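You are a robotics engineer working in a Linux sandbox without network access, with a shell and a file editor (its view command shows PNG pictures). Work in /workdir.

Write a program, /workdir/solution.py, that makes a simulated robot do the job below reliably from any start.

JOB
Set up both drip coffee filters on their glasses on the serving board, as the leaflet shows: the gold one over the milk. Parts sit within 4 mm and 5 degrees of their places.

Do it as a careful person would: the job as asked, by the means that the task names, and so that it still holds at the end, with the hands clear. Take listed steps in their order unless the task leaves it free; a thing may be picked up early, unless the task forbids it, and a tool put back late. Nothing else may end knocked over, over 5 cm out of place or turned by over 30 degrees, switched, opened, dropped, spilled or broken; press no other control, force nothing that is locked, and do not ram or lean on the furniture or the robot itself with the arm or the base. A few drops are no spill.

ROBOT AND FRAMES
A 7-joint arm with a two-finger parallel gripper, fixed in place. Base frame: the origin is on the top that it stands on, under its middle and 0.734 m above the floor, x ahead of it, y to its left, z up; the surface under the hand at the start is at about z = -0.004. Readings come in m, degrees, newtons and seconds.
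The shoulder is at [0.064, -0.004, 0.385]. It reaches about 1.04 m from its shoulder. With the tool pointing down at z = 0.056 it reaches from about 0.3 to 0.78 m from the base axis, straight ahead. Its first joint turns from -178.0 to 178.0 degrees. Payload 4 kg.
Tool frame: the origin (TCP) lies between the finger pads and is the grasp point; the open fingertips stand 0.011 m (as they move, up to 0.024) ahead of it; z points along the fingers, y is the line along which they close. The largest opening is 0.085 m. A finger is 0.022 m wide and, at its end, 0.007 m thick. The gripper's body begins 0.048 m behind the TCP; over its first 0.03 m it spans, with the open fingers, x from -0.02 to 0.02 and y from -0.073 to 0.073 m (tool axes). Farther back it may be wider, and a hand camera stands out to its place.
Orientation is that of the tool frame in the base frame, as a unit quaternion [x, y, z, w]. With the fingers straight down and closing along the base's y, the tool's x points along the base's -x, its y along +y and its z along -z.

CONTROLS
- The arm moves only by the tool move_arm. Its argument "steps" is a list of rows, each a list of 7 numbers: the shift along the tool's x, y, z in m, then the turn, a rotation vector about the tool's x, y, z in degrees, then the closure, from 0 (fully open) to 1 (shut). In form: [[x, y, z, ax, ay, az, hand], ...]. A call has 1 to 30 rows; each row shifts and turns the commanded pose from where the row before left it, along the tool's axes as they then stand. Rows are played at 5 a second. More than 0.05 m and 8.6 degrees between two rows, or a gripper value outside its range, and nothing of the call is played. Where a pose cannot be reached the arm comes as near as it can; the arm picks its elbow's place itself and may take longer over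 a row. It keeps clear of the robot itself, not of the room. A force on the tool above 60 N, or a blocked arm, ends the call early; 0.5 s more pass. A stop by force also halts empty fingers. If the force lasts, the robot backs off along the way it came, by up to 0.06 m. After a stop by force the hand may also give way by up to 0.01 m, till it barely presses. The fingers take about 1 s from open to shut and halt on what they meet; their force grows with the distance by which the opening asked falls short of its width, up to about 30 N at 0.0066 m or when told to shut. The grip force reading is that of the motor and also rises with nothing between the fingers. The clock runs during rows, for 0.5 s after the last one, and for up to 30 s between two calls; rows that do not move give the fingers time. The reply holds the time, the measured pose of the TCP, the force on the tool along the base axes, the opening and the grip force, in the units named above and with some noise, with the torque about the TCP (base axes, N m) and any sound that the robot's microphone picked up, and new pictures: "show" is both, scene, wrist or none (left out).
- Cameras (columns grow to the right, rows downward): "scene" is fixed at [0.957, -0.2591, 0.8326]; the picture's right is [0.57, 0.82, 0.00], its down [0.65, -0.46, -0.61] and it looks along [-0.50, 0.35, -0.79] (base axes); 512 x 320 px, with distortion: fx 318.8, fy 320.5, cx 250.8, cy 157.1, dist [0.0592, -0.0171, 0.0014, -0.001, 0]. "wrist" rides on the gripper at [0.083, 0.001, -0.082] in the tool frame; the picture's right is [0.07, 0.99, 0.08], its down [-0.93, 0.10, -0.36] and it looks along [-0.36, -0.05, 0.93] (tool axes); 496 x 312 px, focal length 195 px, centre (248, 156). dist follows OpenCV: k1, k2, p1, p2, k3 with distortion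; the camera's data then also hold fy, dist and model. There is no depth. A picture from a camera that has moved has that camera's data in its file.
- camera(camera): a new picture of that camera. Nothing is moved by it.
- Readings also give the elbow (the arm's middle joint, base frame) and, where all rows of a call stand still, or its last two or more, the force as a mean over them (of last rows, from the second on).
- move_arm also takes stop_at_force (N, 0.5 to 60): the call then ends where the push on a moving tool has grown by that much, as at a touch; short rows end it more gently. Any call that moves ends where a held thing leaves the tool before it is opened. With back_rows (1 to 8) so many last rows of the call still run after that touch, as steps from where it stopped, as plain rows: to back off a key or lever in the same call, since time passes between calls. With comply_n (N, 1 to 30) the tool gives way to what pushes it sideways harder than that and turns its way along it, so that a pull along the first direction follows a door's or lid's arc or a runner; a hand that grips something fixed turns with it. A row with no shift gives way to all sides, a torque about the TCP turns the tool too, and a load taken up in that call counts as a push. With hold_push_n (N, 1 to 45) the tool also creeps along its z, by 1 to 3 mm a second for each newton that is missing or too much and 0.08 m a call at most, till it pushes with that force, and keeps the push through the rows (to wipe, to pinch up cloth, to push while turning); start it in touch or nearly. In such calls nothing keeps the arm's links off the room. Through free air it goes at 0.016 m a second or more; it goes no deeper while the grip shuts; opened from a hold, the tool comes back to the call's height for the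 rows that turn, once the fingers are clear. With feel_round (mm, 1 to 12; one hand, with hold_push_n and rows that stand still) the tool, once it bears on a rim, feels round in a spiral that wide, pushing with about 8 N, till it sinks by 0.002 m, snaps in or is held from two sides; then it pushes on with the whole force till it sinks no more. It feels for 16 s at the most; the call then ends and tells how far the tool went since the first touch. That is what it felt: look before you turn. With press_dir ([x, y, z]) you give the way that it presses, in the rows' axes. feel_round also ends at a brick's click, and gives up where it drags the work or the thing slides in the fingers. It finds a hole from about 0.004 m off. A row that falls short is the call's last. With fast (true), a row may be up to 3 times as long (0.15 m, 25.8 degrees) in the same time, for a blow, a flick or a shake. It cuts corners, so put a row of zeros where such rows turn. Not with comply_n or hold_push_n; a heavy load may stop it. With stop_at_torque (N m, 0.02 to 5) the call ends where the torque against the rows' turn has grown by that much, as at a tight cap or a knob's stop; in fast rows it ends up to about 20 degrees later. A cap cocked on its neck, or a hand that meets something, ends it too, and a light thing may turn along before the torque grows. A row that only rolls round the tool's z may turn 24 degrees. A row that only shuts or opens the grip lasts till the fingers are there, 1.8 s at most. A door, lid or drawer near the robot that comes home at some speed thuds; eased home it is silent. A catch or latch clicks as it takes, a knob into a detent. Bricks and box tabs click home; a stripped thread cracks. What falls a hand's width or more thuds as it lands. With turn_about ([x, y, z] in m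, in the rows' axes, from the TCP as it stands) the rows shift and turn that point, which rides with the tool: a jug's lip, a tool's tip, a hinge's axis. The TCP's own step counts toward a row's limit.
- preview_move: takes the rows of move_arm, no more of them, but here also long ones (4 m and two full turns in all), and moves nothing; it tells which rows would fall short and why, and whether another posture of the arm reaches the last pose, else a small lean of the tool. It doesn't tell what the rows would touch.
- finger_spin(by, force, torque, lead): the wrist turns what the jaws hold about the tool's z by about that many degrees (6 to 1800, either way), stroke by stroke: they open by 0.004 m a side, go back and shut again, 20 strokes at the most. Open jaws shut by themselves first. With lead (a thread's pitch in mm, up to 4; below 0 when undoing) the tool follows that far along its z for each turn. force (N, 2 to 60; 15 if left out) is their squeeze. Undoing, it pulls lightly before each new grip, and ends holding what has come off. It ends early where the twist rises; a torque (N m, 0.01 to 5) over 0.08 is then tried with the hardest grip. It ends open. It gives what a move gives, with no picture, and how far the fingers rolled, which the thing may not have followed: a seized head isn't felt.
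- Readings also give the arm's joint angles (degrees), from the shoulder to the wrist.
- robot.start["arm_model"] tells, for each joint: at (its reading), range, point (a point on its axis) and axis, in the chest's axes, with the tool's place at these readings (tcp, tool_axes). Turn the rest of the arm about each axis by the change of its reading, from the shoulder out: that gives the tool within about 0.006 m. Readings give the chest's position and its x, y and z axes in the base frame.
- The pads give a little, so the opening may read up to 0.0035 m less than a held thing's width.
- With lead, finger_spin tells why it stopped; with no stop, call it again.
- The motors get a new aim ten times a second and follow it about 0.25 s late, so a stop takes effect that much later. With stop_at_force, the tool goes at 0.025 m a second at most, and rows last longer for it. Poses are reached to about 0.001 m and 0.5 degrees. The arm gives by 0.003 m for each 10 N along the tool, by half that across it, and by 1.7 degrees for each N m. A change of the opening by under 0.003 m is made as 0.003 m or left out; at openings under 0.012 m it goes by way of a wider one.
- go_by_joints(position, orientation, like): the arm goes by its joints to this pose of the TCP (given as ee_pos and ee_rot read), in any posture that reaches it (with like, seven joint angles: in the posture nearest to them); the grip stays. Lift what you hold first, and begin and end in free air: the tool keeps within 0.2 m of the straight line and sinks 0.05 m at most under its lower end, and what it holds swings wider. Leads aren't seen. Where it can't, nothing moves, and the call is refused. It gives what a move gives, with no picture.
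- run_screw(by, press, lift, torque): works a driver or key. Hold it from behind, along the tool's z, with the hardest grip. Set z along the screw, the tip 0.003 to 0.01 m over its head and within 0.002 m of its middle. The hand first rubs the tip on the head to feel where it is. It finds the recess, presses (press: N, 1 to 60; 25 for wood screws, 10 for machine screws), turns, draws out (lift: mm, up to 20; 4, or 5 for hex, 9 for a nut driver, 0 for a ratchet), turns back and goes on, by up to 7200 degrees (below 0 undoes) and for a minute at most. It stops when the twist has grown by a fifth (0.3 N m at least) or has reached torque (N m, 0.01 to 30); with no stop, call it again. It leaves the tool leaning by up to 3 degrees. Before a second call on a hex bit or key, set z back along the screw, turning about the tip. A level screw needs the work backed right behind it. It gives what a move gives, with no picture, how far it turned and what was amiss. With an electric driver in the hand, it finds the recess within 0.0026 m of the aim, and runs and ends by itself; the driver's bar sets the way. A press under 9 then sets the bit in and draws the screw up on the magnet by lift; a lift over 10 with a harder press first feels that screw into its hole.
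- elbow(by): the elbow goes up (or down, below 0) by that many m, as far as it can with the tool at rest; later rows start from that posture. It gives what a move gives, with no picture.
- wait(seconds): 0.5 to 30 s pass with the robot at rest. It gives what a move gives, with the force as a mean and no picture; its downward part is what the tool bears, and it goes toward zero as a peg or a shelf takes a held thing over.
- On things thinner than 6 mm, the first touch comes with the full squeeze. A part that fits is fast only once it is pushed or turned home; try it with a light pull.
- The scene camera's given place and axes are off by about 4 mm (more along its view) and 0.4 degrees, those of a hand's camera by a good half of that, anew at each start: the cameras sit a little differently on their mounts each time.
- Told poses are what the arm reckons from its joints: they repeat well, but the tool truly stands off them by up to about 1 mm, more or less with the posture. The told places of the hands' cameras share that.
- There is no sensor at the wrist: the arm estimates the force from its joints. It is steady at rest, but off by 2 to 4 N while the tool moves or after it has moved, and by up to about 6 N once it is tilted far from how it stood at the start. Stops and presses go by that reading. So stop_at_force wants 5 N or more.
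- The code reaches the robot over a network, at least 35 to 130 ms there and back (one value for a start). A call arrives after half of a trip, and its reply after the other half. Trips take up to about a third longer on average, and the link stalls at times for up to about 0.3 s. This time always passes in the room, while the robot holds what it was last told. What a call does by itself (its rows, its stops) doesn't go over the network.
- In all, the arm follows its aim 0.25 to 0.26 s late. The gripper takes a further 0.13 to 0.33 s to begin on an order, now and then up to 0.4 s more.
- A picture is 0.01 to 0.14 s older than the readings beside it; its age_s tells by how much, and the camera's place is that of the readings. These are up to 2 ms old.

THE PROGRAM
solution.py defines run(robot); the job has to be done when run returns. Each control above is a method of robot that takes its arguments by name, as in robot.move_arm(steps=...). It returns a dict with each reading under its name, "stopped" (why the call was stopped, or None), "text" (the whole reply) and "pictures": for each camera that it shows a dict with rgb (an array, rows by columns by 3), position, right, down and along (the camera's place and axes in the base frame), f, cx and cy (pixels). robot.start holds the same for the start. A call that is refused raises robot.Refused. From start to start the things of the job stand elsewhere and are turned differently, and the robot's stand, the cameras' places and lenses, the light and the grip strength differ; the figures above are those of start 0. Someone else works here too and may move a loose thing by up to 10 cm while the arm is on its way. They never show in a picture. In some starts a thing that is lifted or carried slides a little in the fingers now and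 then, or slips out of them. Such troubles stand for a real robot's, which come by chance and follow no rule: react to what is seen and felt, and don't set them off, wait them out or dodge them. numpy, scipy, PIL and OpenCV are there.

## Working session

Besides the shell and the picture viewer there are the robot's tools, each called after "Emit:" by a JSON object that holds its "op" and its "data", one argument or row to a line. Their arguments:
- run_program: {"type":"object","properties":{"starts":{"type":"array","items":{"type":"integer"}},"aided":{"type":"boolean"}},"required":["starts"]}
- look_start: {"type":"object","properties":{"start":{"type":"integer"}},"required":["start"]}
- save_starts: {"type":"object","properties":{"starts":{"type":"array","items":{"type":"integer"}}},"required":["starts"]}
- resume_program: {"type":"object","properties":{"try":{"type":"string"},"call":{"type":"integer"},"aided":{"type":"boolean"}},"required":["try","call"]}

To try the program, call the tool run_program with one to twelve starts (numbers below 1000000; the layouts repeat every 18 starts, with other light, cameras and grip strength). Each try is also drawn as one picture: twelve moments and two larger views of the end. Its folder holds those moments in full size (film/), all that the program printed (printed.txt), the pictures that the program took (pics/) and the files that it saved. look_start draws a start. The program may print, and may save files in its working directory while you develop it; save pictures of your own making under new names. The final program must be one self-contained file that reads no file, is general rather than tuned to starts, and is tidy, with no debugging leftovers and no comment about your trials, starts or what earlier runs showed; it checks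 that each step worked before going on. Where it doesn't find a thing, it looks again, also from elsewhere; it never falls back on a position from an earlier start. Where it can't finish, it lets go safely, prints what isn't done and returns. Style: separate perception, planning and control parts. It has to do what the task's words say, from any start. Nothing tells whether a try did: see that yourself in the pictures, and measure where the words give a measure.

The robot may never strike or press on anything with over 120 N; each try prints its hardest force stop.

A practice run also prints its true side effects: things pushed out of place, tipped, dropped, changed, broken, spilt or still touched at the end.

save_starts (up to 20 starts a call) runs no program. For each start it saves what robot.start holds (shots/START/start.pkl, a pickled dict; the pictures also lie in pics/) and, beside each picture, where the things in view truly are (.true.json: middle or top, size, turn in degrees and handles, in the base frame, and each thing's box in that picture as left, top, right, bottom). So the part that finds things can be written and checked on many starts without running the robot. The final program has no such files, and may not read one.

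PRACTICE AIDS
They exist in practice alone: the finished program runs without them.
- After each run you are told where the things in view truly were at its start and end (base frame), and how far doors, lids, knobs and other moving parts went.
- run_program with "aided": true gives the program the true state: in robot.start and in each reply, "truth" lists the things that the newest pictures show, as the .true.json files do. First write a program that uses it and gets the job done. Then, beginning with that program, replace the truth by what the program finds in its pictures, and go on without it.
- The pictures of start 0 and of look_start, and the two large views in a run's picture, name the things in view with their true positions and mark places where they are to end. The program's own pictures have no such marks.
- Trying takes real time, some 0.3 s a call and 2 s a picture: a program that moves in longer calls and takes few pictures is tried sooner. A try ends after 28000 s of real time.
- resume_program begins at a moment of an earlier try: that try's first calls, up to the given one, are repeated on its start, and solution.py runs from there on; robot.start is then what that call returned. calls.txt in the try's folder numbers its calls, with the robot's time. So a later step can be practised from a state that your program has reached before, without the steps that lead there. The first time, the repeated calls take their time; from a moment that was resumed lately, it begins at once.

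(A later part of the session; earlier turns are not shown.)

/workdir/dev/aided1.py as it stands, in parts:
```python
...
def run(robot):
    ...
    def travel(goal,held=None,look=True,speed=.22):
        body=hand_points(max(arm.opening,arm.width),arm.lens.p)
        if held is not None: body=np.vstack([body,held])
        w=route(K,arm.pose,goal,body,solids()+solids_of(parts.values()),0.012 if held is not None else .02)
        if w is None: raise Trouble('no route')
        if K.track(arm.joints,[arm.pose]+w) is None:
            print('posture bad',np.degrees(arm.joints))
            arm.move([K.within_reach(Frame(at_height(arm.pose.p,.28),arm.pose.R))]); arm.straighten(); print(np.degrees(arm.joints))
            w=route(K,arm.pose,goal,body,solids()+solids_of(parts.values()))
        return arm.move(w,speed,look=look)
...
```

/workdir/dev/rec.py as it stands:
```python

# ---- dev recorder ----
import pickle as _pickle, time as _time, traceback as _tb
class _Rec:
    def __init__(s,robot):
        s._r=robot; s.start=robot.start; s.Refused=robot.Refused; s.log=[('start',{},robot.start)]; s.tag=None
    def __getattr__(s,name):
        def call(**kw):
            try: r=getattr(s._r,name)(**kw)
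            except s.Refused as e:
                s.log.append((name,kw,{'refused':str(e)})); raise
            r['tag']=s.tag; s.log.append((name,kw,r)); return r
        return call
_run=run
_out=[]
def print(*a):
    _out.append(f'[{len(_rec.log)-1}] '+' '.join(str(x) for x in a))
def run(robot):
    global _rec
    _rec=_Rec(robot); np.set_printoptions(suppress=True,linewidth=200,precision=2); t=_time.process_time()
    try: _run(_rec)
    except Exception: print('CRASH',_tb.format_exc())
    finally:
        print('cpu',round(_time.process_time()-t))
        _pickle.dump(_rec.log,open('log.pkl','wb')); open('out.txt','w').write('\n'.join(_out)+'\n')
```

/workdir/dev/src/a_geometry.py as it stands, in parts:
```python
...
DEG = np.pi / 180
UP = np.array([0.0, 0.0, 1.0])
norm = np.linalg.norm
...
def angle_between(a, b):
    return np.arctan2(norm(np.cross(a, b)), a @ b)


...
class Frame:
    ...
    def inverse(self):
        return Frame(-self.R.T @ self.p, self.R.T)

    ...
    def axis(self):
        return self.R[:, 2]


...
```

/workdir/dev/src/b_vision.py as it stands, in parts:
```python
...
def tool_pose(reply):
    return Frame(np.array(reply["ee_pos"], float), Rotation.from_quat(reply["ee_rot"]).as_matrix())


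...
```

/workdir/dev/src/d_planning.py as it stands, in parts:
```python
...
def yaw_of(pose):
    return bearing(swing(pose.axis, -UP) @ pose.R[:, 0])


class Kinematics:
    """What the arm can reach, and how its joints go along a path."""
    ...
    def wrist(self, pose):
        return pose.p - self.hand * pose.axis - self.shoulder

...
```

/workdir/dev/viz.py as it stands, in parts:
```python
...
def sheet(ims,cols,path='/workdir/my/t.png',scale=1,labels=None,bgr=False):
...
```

View /workdir/my/t.png

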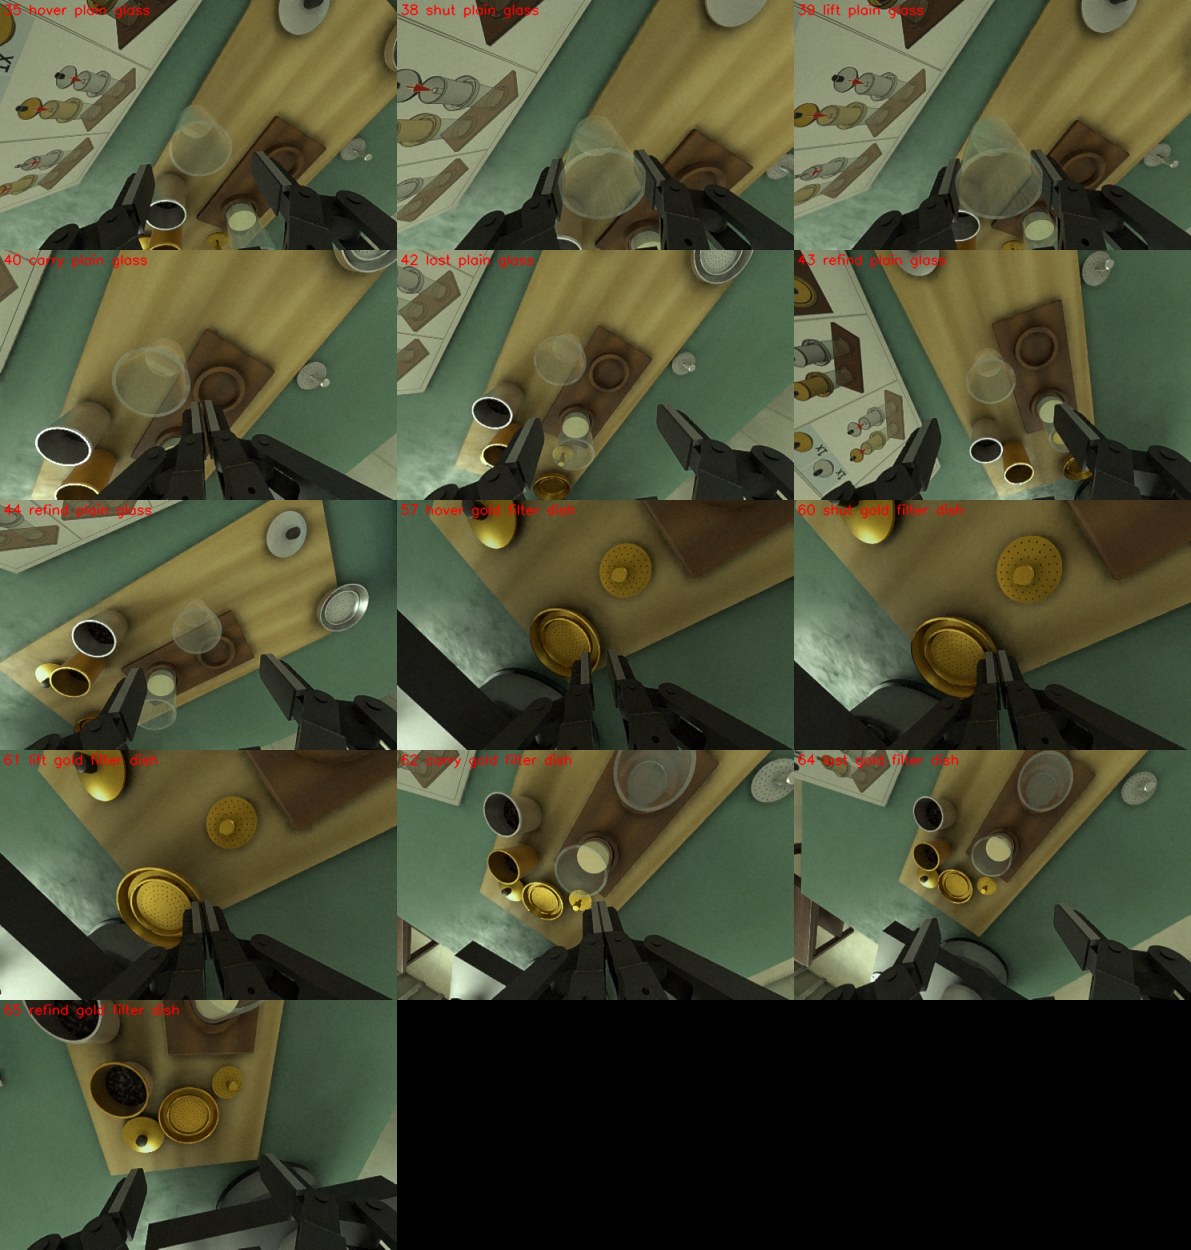

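```bash
cd /workdir/dev; cat > t.py <<'E'
from common import *
ims=[];lab=[]
for s,rg in((4,range(105,112)),(8,list(range(93,97))+list(range(103,110)))):
  L=pickle.load(open(f'../runs/007_start{s}/log.pkl','rb')); K=Kinematics(L[0][2])
  print(np.degrees(K.limits).round().tolist(),K.far,K.near,K.hand,K.upper,K.fore)
  for i in rg:
    n,k,r=L[i]; P=tool_pose(r)
    print(i,r['tag'],len(k.get('steps',[])),r['ee_pos'],'yaw',round(yaw_of(P)/DEG),'ax',P.axis.round(2),'wr',round(norm(K.wrist(P)),3),r['joint angles'],[ (a,str(b)[:300]) for a,b in r.items() if 'reach' in a])
    if 'wrist' in r['pictures']: ims.append(r['pictures']['wrist']['rgb']); lab.append(f"{i} {r['tag']}")
sheet(ims,3,labels=lab,scale=.8)
E
python t.py
```

```text
[[-175.0, 175.0], [-126.0, 126.0], [-175.0, 175.0], [2.0, 145.0], [-175.0, 175.0], [-117.0, 117.0], [-175.0, 175.0]] 0.724263736877559 0.25964501491789416 0.3099000227677694 0.4208061195334669 0.3143911450313752
105 release gold filter press 7 [0.402, 0.0979, 0.1889] yaw 40 ax [-0.08 -0.05 -1.  ] wr 0.401 [7.7, 29.7, -12.5, 115.5, 10.9, 41.4, 12.8] []
106 check gold filter press 7 [0.4021, 0.0974, 0.2083] yaw 40 ax [-0.08 -0.05 -1.  ] wr 0.406 [7.1, 27.4, -13.2, 114.3, 10.1, 44.8, 13.7] []
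107 hover silver filter press 12 [0.3672, 0.0836, 0.1672] yaw 17 ax [-0.05  0.   -1.  ] wr 0.347 [8.8, 27.9, -7.1, 125.9, 4.9, 29.5, -2.8] []
108 lost silver filter press 2 [0.3672, 0.0835, 0.168] yaw 17 ax [-0.05  0.   -1.  ] wr 0.347 [9.0, 27.8, -7.0, 125.8, 5.0, 29.7, -3.0] []
109 lost silver filter press 5 [0.3672, 0.084, 0.2278] yaw 17 ax [-0.05  0.   -1.  ] wr 0.368 [7.5, 19.5, -8.6, 121.9, 3.1, 41.8, -1.3] []
110 hover silver filter press 8 [0.3122, 0.058, 0.0771] yaw -10 ax [-0.09  0.01 -1.  ] wr 0.284 [9.0, 41.6, -2.1, 137.4, -3.0, 5.8, -17.8] []
111 down silver filter press 3 [0.3112, 0.0597, 0.0666] yaw -10 ax [-0.09  0.01 -1.  ] wr 0.284 [9.4, 43.7, -2.2, 137.5, -2.9, 3.6, -17.7] []
[[-175.0, 175.0], [-126.0, 126.0], [-175.0, 175.0], [2.0, 145.0], [-175.0, 175.0], [-117.0, 117.0], [-175.0, 175.0]] 0.7244252735765516 0.25968488605750856 0.3094002908854481 0.4208753734777077 0.3144860887225379
93 check silver filter chamber 7 [0.3161, 0.5005, 0.2214] yaw 40 ax [ 0.02  0.01 -1.  ] wr 0.575 [53.1, 44.7, -18.6, 77.3, 15.9, 59.5, -34.2] []
94 hover gold filter press 19 [0.1473, 0.2312, 0.0956] yaw 88 ax [ 0.3  -0.26 -0.92] wr 0.312 [83.9, 43.5, -9.0, 132.3, 49.8, 30.9, -52.5] [('out of reach, approached as far as the arm can', "row 13 (row 13: the arm would meet the robot's body; short by 0.011 m and 2.0 degrees)")]
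95 lost gold filter press 2 [0.1473, 0.2312, 0.0955] yaw 88 ax [ 0.3  -0.26 -0.92] wr 0.311 [83.8, 43.5, -9.0, 132.3, 49.8, 30.9, -52.5] []
96 lost gold filter press 5 [0.1465, 0.2314, 0.156] yaw 88 ax [ 0.3  -0.26 -0.92] wr 0.316 [78.4, 33.3, -16.4, 131.1, 40.0, 41.3, -42.1] []
103 hover silver filter press 26 [0.4342, 0.6007, 0.0733] yaw 49 ax [-0.16  0.07 -0.98] wr 0.718 [50.3, 81.1, -19.5, 24.3, 9.5, 77.7, -6.6] []
104 down silver filter press 3 [0.4343, 0.6033, 0.0661] yaw 50 ax [-0.21  0.05 -0.98] wr 0.735 [52.9, 90.6, -16.9, 2.4, 5.5, 92.2, -3.9] [('out of reach, approached as far as the arm can', 'row 1 (row 1: joint 4 at its end (1 is at the shoulder); short by 0.003 m and 1.0 degrees)')]
105 lost silver filter press 2 [0.4343, 0.6033, 0.0661] yaw 50 ax [-0.21  0.05 -0.98] wr 0.735 [52.9, 90.6, -16.9, 2.4, 5.5, 92.1, -3.9] []
106 lost silver filter press 5 [0.4274, 0.5933, 0.1267] yaw 50 ax [-0.21  0.05 -0.98] wr 0.724 [51.3, 78.4, -12.4, 20.0, 0.6, 86.8, -4.8] []
107 hover silver filter press 5 [0.4339, 0.6022, 0.0747] yaw 40 ax [-0.14  0.07 -0.99] wr 0.716 [52.3, 79.7, -10.0, 25.8, 0.8, 76.5, -14.9] []
108 down silver filter press 3 [0.4337, 0.6025, 0.0649] yaw 39 ax [-0.18  0.08 -0.98] wr 0.72 [51.4, 81.7, -10.9, 23.5, -0.3, 77.5, -14.2] []
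109 down silver filter press 8 [0.4292, 0.6054, 0.0368] yaw 39 ax [-0.18  0.08 -0.98] wr 0.72 [51.9, 84.3, -10.7, 22.6, -0.3, 75.7, -14.2] []
```

View /workdir/my/t.png

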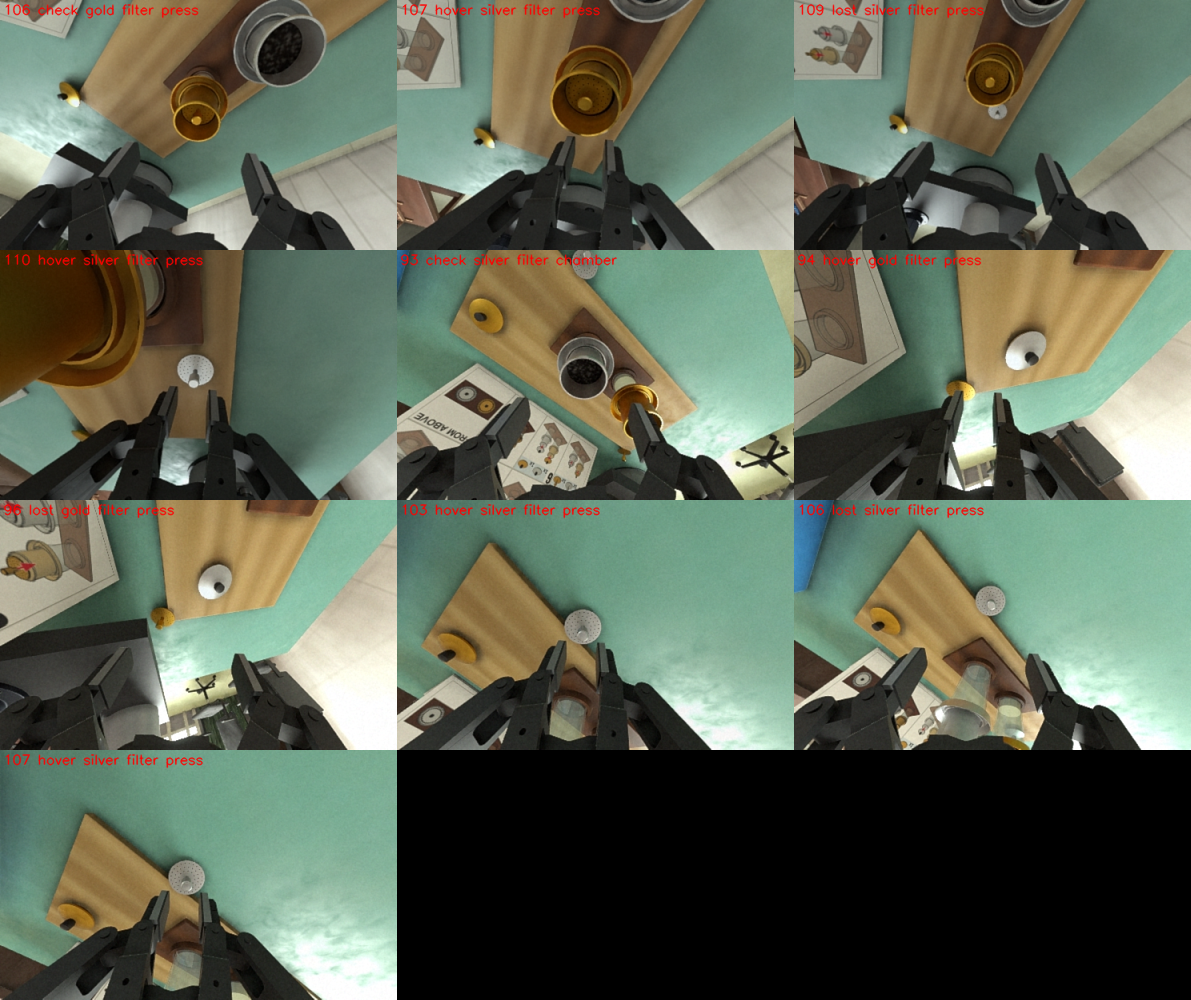

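```bash
cd /workdir/dev; sed -i 's/body=hand_points(max(arm.opening,arm.width),arm.lens.p)$/body=np.vstack([hand_points(o,arm.lens.p) for o in ([arm.width] if held is not None else np.linspace(arm.opening,arm.width,3))])/' aided1.py; grep -n "body=np.vstack" aided1.py | cut -c1-150; cat src/[a-e]_*.py aided1.py rec.py > ../solution.py
```

```text
23:        body=np.vstack([hand_points(o,arm.lens.p) for o in ([arm.width] if held is not None else np.linspace(arm.opening,arm.width,3))])
24:        if held is not None: body=np.vstack([body,held])
```

Emit:
{"op": "run_program", "data": {
  "starts": [0,10,11,12,13,15,16,17],
  "aided": true
}}

```text
start 0: the program ran to its end; ended at 327 s after 143 calls; force stops 0; side effects: none; picture: runs/008_start0/film.png
truly, at the start (base frame, m): milk glass middle [0.63, 0.193, 0.048], turned -47.0 degrees; gold filter dish middle [0.259, -0.014, 0.007], turned -6.0 degrees; gold filter chamber middle [0.341, 0.217, 0.035], turned 27.0 degrees; gold filter press middle [0.281, 0.125, 0.022], turned 21.0 degrees; gold filter lid middle [0.721, 0.16, 0.022], turned -54.0 degrees; plain glass middle [0.431, 0.221, 0.048], turned 89.0 degrees; silver filter dish middle [0.725, -0.039, 0.007], turned 128.0 degrees; silver filter chamber middle [0.538, 0.194, 0.035], turned -90.0 degrees; silver filter press middle [0.533, -0.028, 0.011], turned -80.0 degrees; silver filter lid middle [0.234, 0.233, 0.022], turned -155.0 degrees; leaflet middle [0.456, 0.382, 0.129], turned -5.0 degrees; coffee work board middle [0.479, 0.121, 0.002], turned -3.0 degrees; serving board middle [0.477, 0.084, 0.017], turned -3.0 degrees
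truly, at the end (base frame, m): milk glass middle [0.423, 0.086, 0.057], turned -47.0 degrees; gold filter dish middle [0.423, 0.086, 0.101], turned -7.0 degrees; gold filter chamber middle [0.424, 0.087, 0.128], turned 27.0 degrees; gold filter lid middle [0.423, 0.086, 0.164], turned -56.0 degrees; plain glass middle [0.533, 0.081, 0.057], turned 89.0 degrees; silver filter dish middle [0.534, 0.081, 0.101], turned 128.0 degrees; silver filter chamber middle [0.534, 0.081, 0.128], turned -90.0 degrees; silver filter lid middle [0.534, 0.081, 0.164], turned -165.0 degrees; serving board middle [0.477, 0.084, 0.017], turned -3.0 degrees; coffee work board middle [0.479, 0.121, 0.002], turned -3.0 degrees; leaflet middle [0.456, 0.382, 0.129], turned -5.0 degrees

start 10: the program ran to its end; ended at 327 s after 143 calls; force stops 0; side effects: none; picture: runs/008_start10/film.png
truly, at the start (base frame, m): milk glass middle [0.515, 0.188, 0.047], turned -3.0 degrees; gold filter dish middle [0.251, 0.067, 0.014], turned 98.0 degrees; gold filter chamber middle [0.642, 0.178, 0.034], turned -96.0 degrees; gold filter press middle [0.325, 0.026, 0.02], turned 30.0 degrees; gold filter lid middle [0.712, 0.129, 0.019], turned 32.0 degrees; plain glass middle [0.428, 0.165, 0.047], turned -83.0 degrees; silver filter dish middle [0.729, -0.079, 0.01], turned -120.0 degrees; silver filter chamber middle [0.349, 0.165, 0.034], turned -85.0 degrees; silver filter press middle [0.584, -0.081, 0.009], turned -178.0 degrees; silver filter lid middle [0.279, 0.215, 0.019], turned -135.0 degrees; leaflet middle [0.569, 0.353, 0.127], turned -6.0 degrees; coffee work board middle [0.488, 0.082, 0.0], turned -5.0 degrees; serving board middle [0.485,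 0.043, 0.014], turned -5.0 degrees
truly, at the end (base frame, m): milk glass middle [0.428, 0.048, 0.056], turned -4.0 degrees; gold filter dish middle [0.427, 0.048, 0.1], turned 96.0 degrees; gold filter chamber middle [0.427, 0.048, 0.128], turned -95.0 degrees; gold filter lid middle [0.427, 0.049, 0.165], turned 33.0 degrees; plain glass middle [0.541, 0.037, 0.056], turned -83.0 degrees; silver filter dish middle [0.541, 0.037, 0.1], turned -119.0 degrees; silver filter chamber middle [0.539, 0.037, 0.128], turned -86.0 degrees; silver filter lid middle [0.538, 0.038, 0.165], turned -146.0 degrees; serving board middle [0.485, 0.043, 0.014], turned -5.0 degrees; coffee work board middle [0.488, 0.082, 0.0], turned -5.0 degrees; leaflet middle [0.569, 0.353, 0.127], turned -6.0 degrees

start 11: the program ran to its end; ended at 321 s after 143 calls; force stops 0; side effects: none; picture: runs/008_start11/film.png
truly, at the start (base frame, m): milk glass middle [0.493, 0.286, 0.051], turned -12.0 degrees; gold filter dish middle [0.239, 0.048, 0.01], turned 154.0 degrees; gold filter chamber middle [0.371, 0.308, 0.038], turned -38.0 degrees; gold filter press middle [0.274, 0.168, 0.024], turned -121.0 degrees; gold filter lid middle [0.656, 0.274, 0.024], turned -15.0 degrees; plain glass middle [0.276, 0.27, 0.051], turned -156.0 degrees; silver filter dish middle [0.689, 0.096, 0.015], turned -63.0 degrees; silver filter chamber middle [0.564, 0.303, 0.038], turned 106.0 degrees; silver filter press middle [0.697, 0.181, 0.024], turned -160.0 degrees; silver filter lid middle [0.212, 0.323, 0.024], turned 111.0 degrees
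truly, at the end (base frame, m): milk glass middle [0.385, 0.172, 0.059], turned -12.0 degrees; gold filter dish middle [0.385, 0.171, 0.102], turned 156.0 degrees; gold filter chamber middle [0.384, 0.17, 0.129], turned -37.0 degrees; gold filter lid middle [0.384, 0.17, 0.165], turned -15.0 degrees; plain glass middle [0.495, 0.18, 0.059], turned -156.0 degrees; silver filter dish middle [0.495, 0.181, 0.102], turned -65.0 degrees; silver filter chamber middle [0.496, 0.18, 0.129], turned 106.0 degrees; silver filter lid middle [0.495, 0.18, 0.165], turned 101.0 degrees; serving board middle [0.439, 0.177, 0.019], turned 4.0 degrees; coffee work board middle [0.437, 0.215, 0.005], turned 4.0 degrees; leaflet middle [0.41, 0.487, 0.132], turned 4.0 degrees

start 12: the program ran to its end; ended at 337 s after 146 calls; force stops 0; side effects: none; picture: runs/008_start12/film.png
truly, at the start (base frame, m): milk glass middle [0.316, 0.28, 0.051], turned -36.0 degrees; gold filter dish middle [0.219, 0.089, 0.019], turned -45.0 degrees; gold filter chamber middle [0.617, 0.263, 0.038], turned -80.0 degrees; gold filter press middle [0.26, 0.183, 0.025], turned 131.0 degrees; gold filter lid middle [0.696, 0.249, 0.024], turned 27.0 degrees; plain glass middle [0.501, 0.253, 0.051], turned -125.0 degrees; silver filter dish middle [0.689, 0.101, 0.019], turned 126.0 degrees; silver filter chamber middle [0.409, 0.257, 0.038], turned -70.0 degrees; silver filter press middle [0.653, 0.011, 0.014], turned 18.0 degrees; silver filter lid middle [0.196, 0.286, 0.024], turned 49.0 degrees; serving board middle [0.467, 0.127, 0.019], turned 0.0 degrees; coffee work board middle [0.467, 0.165, 0.005], turned 0.0 degrees
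truly, at the end (base frame, m): milk glass middle [0.411, 0.128, 0.06], turned -36.0 degrees; gold filter dish middle [0.41, 0.128, 0.104], turned -45.0 degrees; gold filter chamber middle [0.409, 0.129, 0.132], turned -80.0 degrees; gold filter lid middle [0.41, 0.129, 0.168], turned 26.0 degrees; plain glass middle [0.522, 0.127, 0.06], turned -125.0 degrees; silver filter dish middle [0.523, 0.127, 0.104], turned 126.0 degrees; silver filter chamber middle [0.523, 0.127, 0.132], turned -70.0 degrees; silver filter lid middle [0.522, 0.127, 0.168], turned 30.0 degrees; serving board middle [0.467, 0.127, 0.019], turned 0.0 degrees; coffee work board middle [0.467, 0.165, 0.005], turned 0.0 degrees; leaflet middle [0.515, 0.422, 0.132], turned -1.0 degrees

start 13: the program ran to its end; ended at 328 s after 143 calls; force stops 0; side effects: none; picture: runs/008_start13/film.png
truly, at the start (base frame, m): milk glass middle [0.585, -0.271, 0.049], turned -178.0 degrees; gold filter dish middle [0.252, -0.075, 0.018], turned -54.0 degrees; gold filter chamber middle [0.449, -0.106, 0.037], turned -175.0 degrees; gold filter press middle [0.53, -0.363, 0.024], turned 103.0 degrees; gold filter lid middle [0.341, 0.091, 0.017], turned -121.0 degrees; plain glass middle [0.395, -0.003, 0.049], turned -95.0 degrees; silver filter dish middle [0.577, -0.459, 0.018], turned -59.0 degrees; silver filter chamber middle [0.534, -0.156, 0.037], turned 26.0 degrees; silver filter press middle [0.31, -0.123, 0.024], turned -64.0 degrees; silver filter lid middle [0.623, -0.355, 0.023], turned 5.0 degrees; leaflet middle [0.648, -0.027, 0.131], turned -49.0 degrees
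truly, at the end (base frame, m): milk glass middle [0.378, -0.2, 0.058], turned -178.0 degrees; gold filter dish middle [0.379, -0.2, 0.1], turned -54.0 degrees; gold filter chamber middle [0.377, -0.2, 0.127], turned -175.0 degrees; gold filter lid middle [0.378, -0.2, 0.162], turned -149.0 degrees; plain glass middle [0.455, -0.279, 0.058], turned -105.0 degrees; silver filter dish middle [0.455, -0.279, 0.1], turned -61.0 degrees; silver filter chamber middle [0.455, -0.281, 0.127], turned 26.0 degrees; silver filter lid middle [0.453, -0.281, 0.162], turned 5.0 degrees; serving board middle [0.416, -0.239, 0.018], turned -46.0 degrees; coffee work board middle [0.443, -0.213, 0.004], turned -47.0 degrees; leaflet middle [0.648, -0.027, 0.131], turned -49.0 degrees

start 15: the program ran to its end; ended at 347 s after 147 calls; force stops 0; side effects: none; picture: runs/008_start15/film.png
truly, at the start (base frame, m): milk glass middle [0.348, 0.095, 0.049], turned -78.0 degrees; gold filter dish middle [0.782, 0.275, 0.014], turned -21.0 degrees; gold filter chamber middle [0.503, 0.223, 0.035], turned 65.0 degrees; gold filter press middle [0.461, -0.022, 0.021], turned 47.0 degrees; gold filter lid middle [0.623, 0.349, 0.02], turned -70.0 degrees; plain glass middle [0.543, 0.295, 0.049], turned -135.0 degrees; silver filter dish middle [0.416, -0.09, 0.014], turned 1.0 degrees; silver filter chamber middle [0.438, 0.14, 0.035], turned 139.0 degrees; silver filter press middle [0.695, 0.088, 0.009], turned 33.0 degrees; silver filter lid middle [0.284, 0.051, 0.02], turned 52.0 degrees; leaflet middle [0.348, 0.342, 0.126], turned 47.0 degrees
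truly, at the end (base frame, m): milk glass middle [0.51, 0.06, 0.058], turned -77.0 degrees; gold filter dish middle [0.51, 0.06, 0.105], turned -23.0 degrees; gold filter chamber middle [0.509, 0.06, 0.134], turned 65.0 degrees; gold filter lid middle [0.509, 0.06, 0.172], turned -72.0 degrees; plain glass middle [0.593, 0.144, 0.058], turned -135.0 degrees; silver filter dish middle [0.592, 0.145, 0.105], turned 43.0 degrees; silver filter chamber middle [0.591, 0.145, 0.134], turned 140.0 degrees; silver filter lid middle [0.591, 0.144, 0.172], turned 51.0 degrees; serving board middle [0.551, 0.103, 0.015], turned 47.0 degrees; coffee work board middle [0.522, 0.13, -0.001], turned 47.0 degrees; leaflet middle [0.348, 0.342, 0.126], turned 47.0 degrees

start 16: the program ran to its end; ended at 326 s after 143 calls; force stops 0; side effects: none; picture: runs/008_start16/film.png
truly, at the start (base frame, m): milk glass middle [0.467, 0.358, 0.054], turned 14.0 degrees; gold filter dish middle [0.213, 0.192, 0.02], turned -26.0 degrees; gold filter chamber middle [0.314, 0.358, 0.04], turned -11.0 degrees; gold filter press middle [0.292, 0.22, 0.026], turned 108.0 degrees; gold filter lid middle [0.174, 0.332, 0.025], turned -96.0 degrees; plain glass middle [0.6, 0.345, 0.054], turned -35.0 degrees; silver filter dish middle [0.71, 0.203, 0.02], turned -102.0 degrees; silver filter chamber middle [0.387, 0.348, 0.04], turned -121.0 degrees; silver filter press middle [0.602, 0.128, 0.014], turned -164.0 degrees; silver filter lid middle [0.681, 0.331, 0.025], turned 70.0 degrees; leaflet middle [0.446, 0.546, 0.132], turned 2.0 degrees; coffee work board middle [0.447, 0.267, 0.005], turned 6.0 degrees; serving board middle [0.452, 0.228, 0.02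], turned 6.0 degrees
truly, at the end (base frame, m): milk glass middle [0.394, 0.221, 0.063], turned 14.0 degrees; gold filter dish middle [0.394, 0.22, 0.109], turned -25.0 degrees; gold filter chamber middle [0.392, 0.221, 0.138], turned -11.0 degrees; gold filter lid middle [0.392, 0.22, 0.176], turned -107.0 degrees; plain glass middle [0.51, 0.235, 0.063], turned -35.0 degrees; silver filter dish middle [0.51, 0.235, 0.109], turned -102.0 degrees; silver filter chamber middle [0.51, 0.235, 0.138], turned -121.0 degrees; silver filter lid middle [0.509, 0.235, 0.176], turned 69.0 degrees; serving board middle [0.452, 0.228, 0.02], turned 6.0 degrees; coffee work board middle [0.447, 0.267, 0.005], turned 6.0 degrees; leaflet middle [0.446, 0.546, 0.132], turned 2.0 degrees

start 17: the program ran to its end; ended at 324 s after 142 calls; force stops 0; side effects: none; picture: runs/008_start17/film.png
truly, at the start (base frame, m): milk glass middle [0.635, 0.294, 0.042], turned -157.0 degrees; gold filter dish middle [0.222, 0.174, 0.011], turned -141.0 degrees; gold filter chamber middle [0.504, 0.323, 0.03], turned 28.0 degrees; gold filter press middle [0.304, 0.199, 0.016], turned -121.0 degrees; gold filter lid middle [0.219, 0.334, 0.016], turned 56.0 degrees; plain glass middle [0.401, 0.319, 0.042], turned -140.0 degrees; silver filter dish middle [0.751, 0.126, 0.011], turned -110.0 degrees; silver filter chamber middle [0.304, 0.339, 0.03], turned 1.0 degrees; silver filter press middle [0.648, 0.069, 0.005], turned 175.0 degrees; silver filter lid middle [0.7, 0.269, 0.016], turned -3.0 degrees; leaflet middle [0.45, 0.51, 0.123], turned -3.0 degrees; coffee work board middle [0.465, 0.234, -0.003], turned -3.0 degrees; serving board middle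 [0.463, 0.194, 0.011], turned -3.0 degrees
truly, at the end (base frame, m): milk glass middle [0.41, 0.197, 0.051], turned -156.0 degrees; gold filter dish middle [0.411, 0.197, 0.093], turned -140.0 degrees; gold filter chamber middle [0.41, 0.196, 0.12], turned 29.0 degrees; gold filter lid middle [0.41, 0.196, 0.155], turned 56.0 degrees; plain glass middle [0.517, 0.192, 0.051], turned -140.0 degrees; silver filter dish middle [0.517, 0.191, 0.093], turned -111.0 degrees; silver filter chamber middle [0.516, 0.191, 0.12], turned 1.0 degrees; silver filter lid middle [0.517, 0.191, 0.155], turned -2.0 degrees; serving board middle [0.463, 0.194, 0.011], turned -3.0 degrees; coffee work board middle [0.465, 0.234, -0.003], turned -3.0 degrees; leaflet middle [0.45, 0.51, 0.123], turned -3.0 degrees
```

```bash
cd /workdir; for s in 0 10 11 12 13 15 16 17; do echo == $s; grep -E "TROUBLE|MOVED|CRASH|touched|posture" runs/008_start$s/out.txt | sed 's/np.float64//g; s/stopped in row.*//' | cut -c1-220; done; cd dev; cat >> common.py <<'E'
def runpath(s): return sorted(glob.glob(f'/workdir/runs/00[678]_start{s}'))[-1]
def load(s): return pickle.load(open((runpath(s) if isinstance(s,int) else '/workdir/runs/'+s)+'/log.pkl','rb'))
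E
cat > t.py <<'E'
from common import *
for s in range(18):
  L=load(s); T={}; H={}
  for i,(n,k,r) in enumerate(L):
    tag=r.get('tag') or ''
    for t in r.get('truth',[]):
      nm=t['name']; c=np.array(t['centre'])
      if nm in T and norm(c-T[nm][0])>.004 and nm not in tag: print(s,T[nm][1],i,tag,'|',nm,'moved',(c-T[nm][0])*1000)
      T[nm]=(c,i)
      if nm in tag and tag.split()[0] in('shut','lift','carry','set') and r['gripper_width']>.001:
        h=tool_pose(r).inverse()(c)
        if nm in H and tag.split()[0]!='shut' and norm(h-H[nm])>.0022: print(s,i,tag,'slid',(h-H[nm])*1000,t['tilt'])
        H[nm]=h
E
python t.py
```

```text
== 0
== 10
== 11
== 12
[71]   MOVED [64.02 41.69 -0.07] 0
== 13
== 15
[23]   MOVED [-30.72  -1.79   0.02] 0
== 16
== 17
1 61 62 carry gold filter dish | gold filter chamber moved [ 7. 10.  0.]
1 61 62 carry gold filter dish | gold filter press moved [ 0. -4.  0.]
1 128 129 release gold filter press | gold filter chamber moved [ 0.  0. 36.]
1 129 130 check gold filter press | gold filter chamber moved [  5.  -1. -32.]
1 149 150 set gold filter lid | gold filter chamber moved [-5.  1. -4.]
1 149 150 set gold filter lid | gold filter press moved [-3.  0. -3.]
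2 28 carry milk glass slid [ 0.141 -0.493  4.604] 0
2 77 78 set gold filter chamber | gold filter dish moved [-3.  0. -3.]
4 106 107 hover silver filter press | gold filter chamber moved [1. 4. 0.]
4 106 107 hover silver filter press | gold filter press moved [1. 4. 0.]
5 76 carry gold filter chamber slid [ 0.307  0.488 -4.209] 1
6 51 carry gold filter dish slid [ 0.821 -0.047  2.334] 2
6 87 carry silver filter chamber slid [-0.399 -0.518 15.698] 2
16 11 12 seats | plain glass moved [-27.  15.   0.]
```

```bash
cd /workdir/dev; cat > show.py <<'E'
from common import *
# usage: show.py run a-b,c [run ...]
ims=[];lab=[]
A=sys.argv[1:]
for s,rg in zip(A[::2],A[1::2]):
  L=load(int(s) if s.isdigit() else s)
  for part in rg.split(','):
   a=[int(x) for x in part.split('-')]
   for i in range(a[0],min(a[-1]+1,len(L))):
    n,k,r=L[i]
    if 'ee_pos' not in r: print(i,n,str(r.get('text',r))[:150]); continue
    P=tool_pose(r)
    print(i,r.get('tag'),len(k.get('steps',[])),(P.p*1000).round(1),'yaw',round(yaw_of(P)/DEG),'lean',round(angle_between(P.axis,-UP)/DEG),'w',r['gripper_width'],r['ft_force'],(r.get('stopped') or '')[:50],r.get('heard') or '')
    if 'wrist' in r['pictures']: ims.append(r['pictures']['wrist']['rgb']); lab.append(f"{i} {r.get('tag')}")
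sheet(ims,3,labels=lab,scale=.8)
E
python show.py 1 122-130 2 50-56; sed -n '/^\[12[2-9]\]/p;/^\[130\]/p' ../runs/007_start1/out.txt | cut -c1-150;  sed -n '/^\[5[0-6]\]/p' ../runs/007_start2/out.txt | cut -c1-150
```

```text
122 shut gold filter press 2 [281.6  79.2  39.6] yaw 40 lean 5 w 0.0112 [-0.2, -0.1, 0.1]  
123 lift gold filter press 5 [281.7  79.6  69.6] yaw 40 lean 5 w 0.0112 [0.0, -1.6, -0.1]  
124 carry gold filter press 16 [373.5  96.7 195.2] yaw 40 lean 8 w 0.0112 [0.1, -1.0, -0.8]  
125 set gold filter press 4 [373.9  96.9 188.7] yaw 40 lean 9 w 0.0112 [-0.2, -0.9, -0.8]  
126 set gold filter press 20 [375.   98.3 151. ] yaw 40 lean 9 w 0.0112 [-0.4, -0.5, 0.9] stopped in row 19: the force on the tool changed b 
127 set gold filter press 1 [374.9  98.3 151. ] yaw 40 lean 9 w 0.0112 [-0.2, -0.3, 0.9]  
128 release gold filter press 2 [374.9  98.3 150.9] yaw 40 lean 9 w 0.016 [-0.7, -0.4, -0.7]  
129 release gold filter press 7 [374.2  98.  186.2] yaw 40 lean 9 w 0.016 [0.1, -0.7, -1.1]  
130 check gold filter press 7 [374.9  97.9 206.6] yaw 40 lean 8 w 0.0853 [0.1, -1.2, -0.8]  
50 shut gold filter dish 2 [229.3 115.9  41.5] yaw 50 lean 22 w 0.0043 [0.2, -1.2, 1.0]  
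51 lift gold filter dish 5 [229.7 115.7  71.5] yaw 50 lean 22 w 0.0043 [0.1, -0.4, -2.1]  
52 carry gold filter dish 18 [414.5 160.2 143.8] yaw 50 lean 20 w 0.0043 [-0.3, -0.9, 0.8]  
53 set gold filter dish 3 [415.1 159.5 139.9] yaw 50 lean 19 w 0.0043 [-1.5, 0.3, 0.4]  
54 set gold filter dish 7 [415.4 160.  129.4] yaw 50 lean 19 w 0.0043 [0.0, -0.8, 2.5]  
55 set gold filter dish 1 [415.4 160.  129.4] yaw 50 lean 19 w 0.0043 [0.0, -0.8, 2.3]  
56 release gold filter dish 2 [415.1 159.8 128. ] yaw 50 lean 19 w 0.0081 [-0.5, -0.7, 0.6]  
[122]    shut fit-true [-1.26 -1.12 -2.85] tilt 3.5 0 sup 0.76 true in hand [-0.07  0.03 21.69] w 0.0112 88.8 F [-0.2, -0.1, 0.1]
[123]    lift fit-true [-1.29 -1.03 -2.5 ] tilt 3.7 0 sup 0.72 true in hand [-0.4   0.28 21.72] w 0.0112 89.3 F [0.0, -1.6, -0.1]
[124]    above fit-true [-0.2  -0.51 -2.04] tilt 0.3 3 sup 0.78 true in hand [-1.24  0.01 21.62] w 0.0112 89.0 F [0.1, -1.0, -0.8]
[127]    set fit-true [-0.44  0.81 -0.21] tilt 5.0 4 sup 0.29 true in hand [-0.37 -0.17 22.31] w 0.0112 88.7 F [-0.2, -0.3, 0.9]
[127]    free False tool-goal [ 0.93  1.34 -0.93] part-goal [0.51 4.05 0.13]
[130]    placed [-0.8  -4.65 -4.65] true [1.75 0.37 2.29] 9
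[50]    shut fit-true [-1.07  0.37 -1.28] tilt 1.9 1 sup 0.88 true in hand [ -0.24 -33.49  39.03] w 0.0043 58.2 F [0.2, -1.2, 1.0]
[51]    lift fit-true [-2.64  0.24 -2.26] tilt 2.2 2 sup 0.91 true in hand [  0.3  -33.19  38.9 ] w 0.0043 57.9 F [0.1, -0.4, -2.1]
[52]    above fit-true [-2.36  0.66 -2.88] tilt 0.5 1 sup 0.88 true in hand [ -0.34 -33.49  38.89] w 0.0043 58.1 F [-0.3, -0.9, 0.8]
[52]    above2 fit-true [-3.32  0.93 -3.4 ] tilt 1.8 1 sup 0.89 true in hand [ -0.34 -33.49  38.89] w 0.0043 58.1 F [-0.3, -0.9, 0.8]
[55]    set fit-true [-3.41  0.46 -4.18] tilt 1.1 2 sup 0.91 true in hand [  0.26 -33.79  38.21] w 0.0043 57.7 F [0.0, -0.8, 2.3]
[55]    free True tool-goal [ 0.34 -0.    0.73] part-goal [0.56 0.21 0.81]
```

View /workdir/my/t.png

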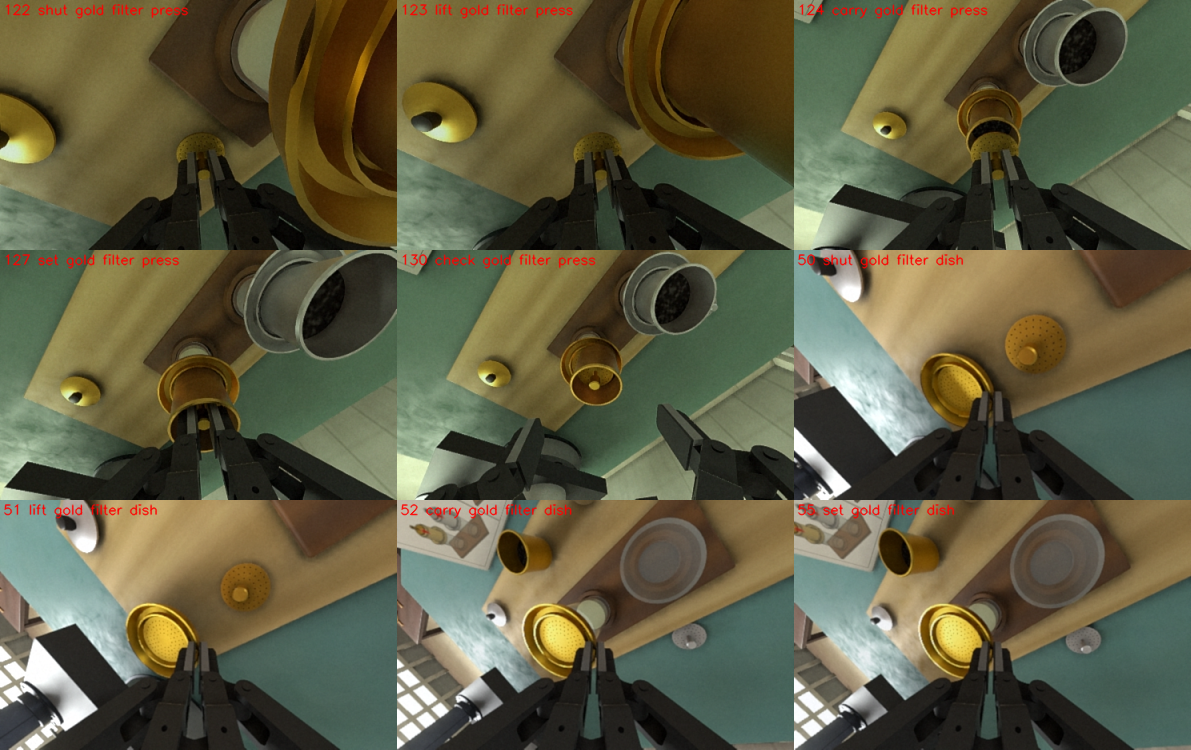

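```bash
cd /workdir; ls runs dev dev/src; tail -3 dev/common.py; cat dev/geo2.py
```

```text
dev:
aided1.py
common.py
exlib.py
geo.pkl
geo.py
geo2.py
ov.py
rec.py
show.py
src
t.py
t1.py
t2.py
t3.py
viz.py

dev/src:
a_geometry.py
b_vision.py
d_planning.py
e_control.py

runs:
002_start6
003_start0
004_start0
005_start6
006_start14
006_start6
007_start1
007_start2
007_start3
007_start4
007_start5
007_start7
007_start8
007_start9
008_start0
008_start10
008_start11
008_start12
008_start13
008_start15
008_start16
008_start17
    return Part(sh,Frame(np.array(t['centre'])-UP*sh.hull[-1][1]*MM*s/2),s)
def runpath(s): return sorted(glob.glob(f'/workdir/runs/00[678]_start{s}'))[-1]
def load(s): return pickle.load(open((runpath(s) if isinstance(s,int) else '/workdir/runs/'+s)+'/log.pkl','rb'))
from geo import *
x,O=pickle.load(open('geo.pkl','rb'))
ims=[];lab=[]
for i,o in enumerate(O):
    n=o[0]
    if n in('gold filter press','gold filter lid','serving board1','gold filter chamber'): continue
    lo,hi=(-90,5) if 'glass' in n else (-62,5) if 'chamber' in n else (-22,5) if 'dish' in n or 'board' in n else (-8,32)
    st=1 if hi-lo>50 else .5
    rs=np.arange(1,46,.25);hs=np.arange(hi,lo,-st)
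    M=rhmap([corr(c,x[:6]) for c in o[1]],x[6+6*i:11+6*i],rs/1e3,hs/1e3)
    im=cv2.applyColorMap((M/M.max()*255).astype('u1'),cv2.COLORMAP_INFERNO); k=10; kz=8/st if st==1 else 16
    im=cv2.resize(im,(int(len(rs)*.25*k),int(len(hs)*st*kz)),interpolation=cv2.INTER_CUBIC)
    for r in range(5,46,5):
        X=int((r-1+.125)*k); im[::4,X]=255; cv2.putText(im,str(r),(X+1,30),0,.4,(255,255,255))
    for h in range(-90,35,5):
        Y=int((hi-h+st/2)*kz)
        if 0<=Y<len(im): im[Y,::4]=255; cv2.putText(im,str(h),(0,Y-1),0,.4,(255,255,255))
    ims.append(im);lab.append(n)
sheet(ims,4,labels=lab,bgr=True)
```

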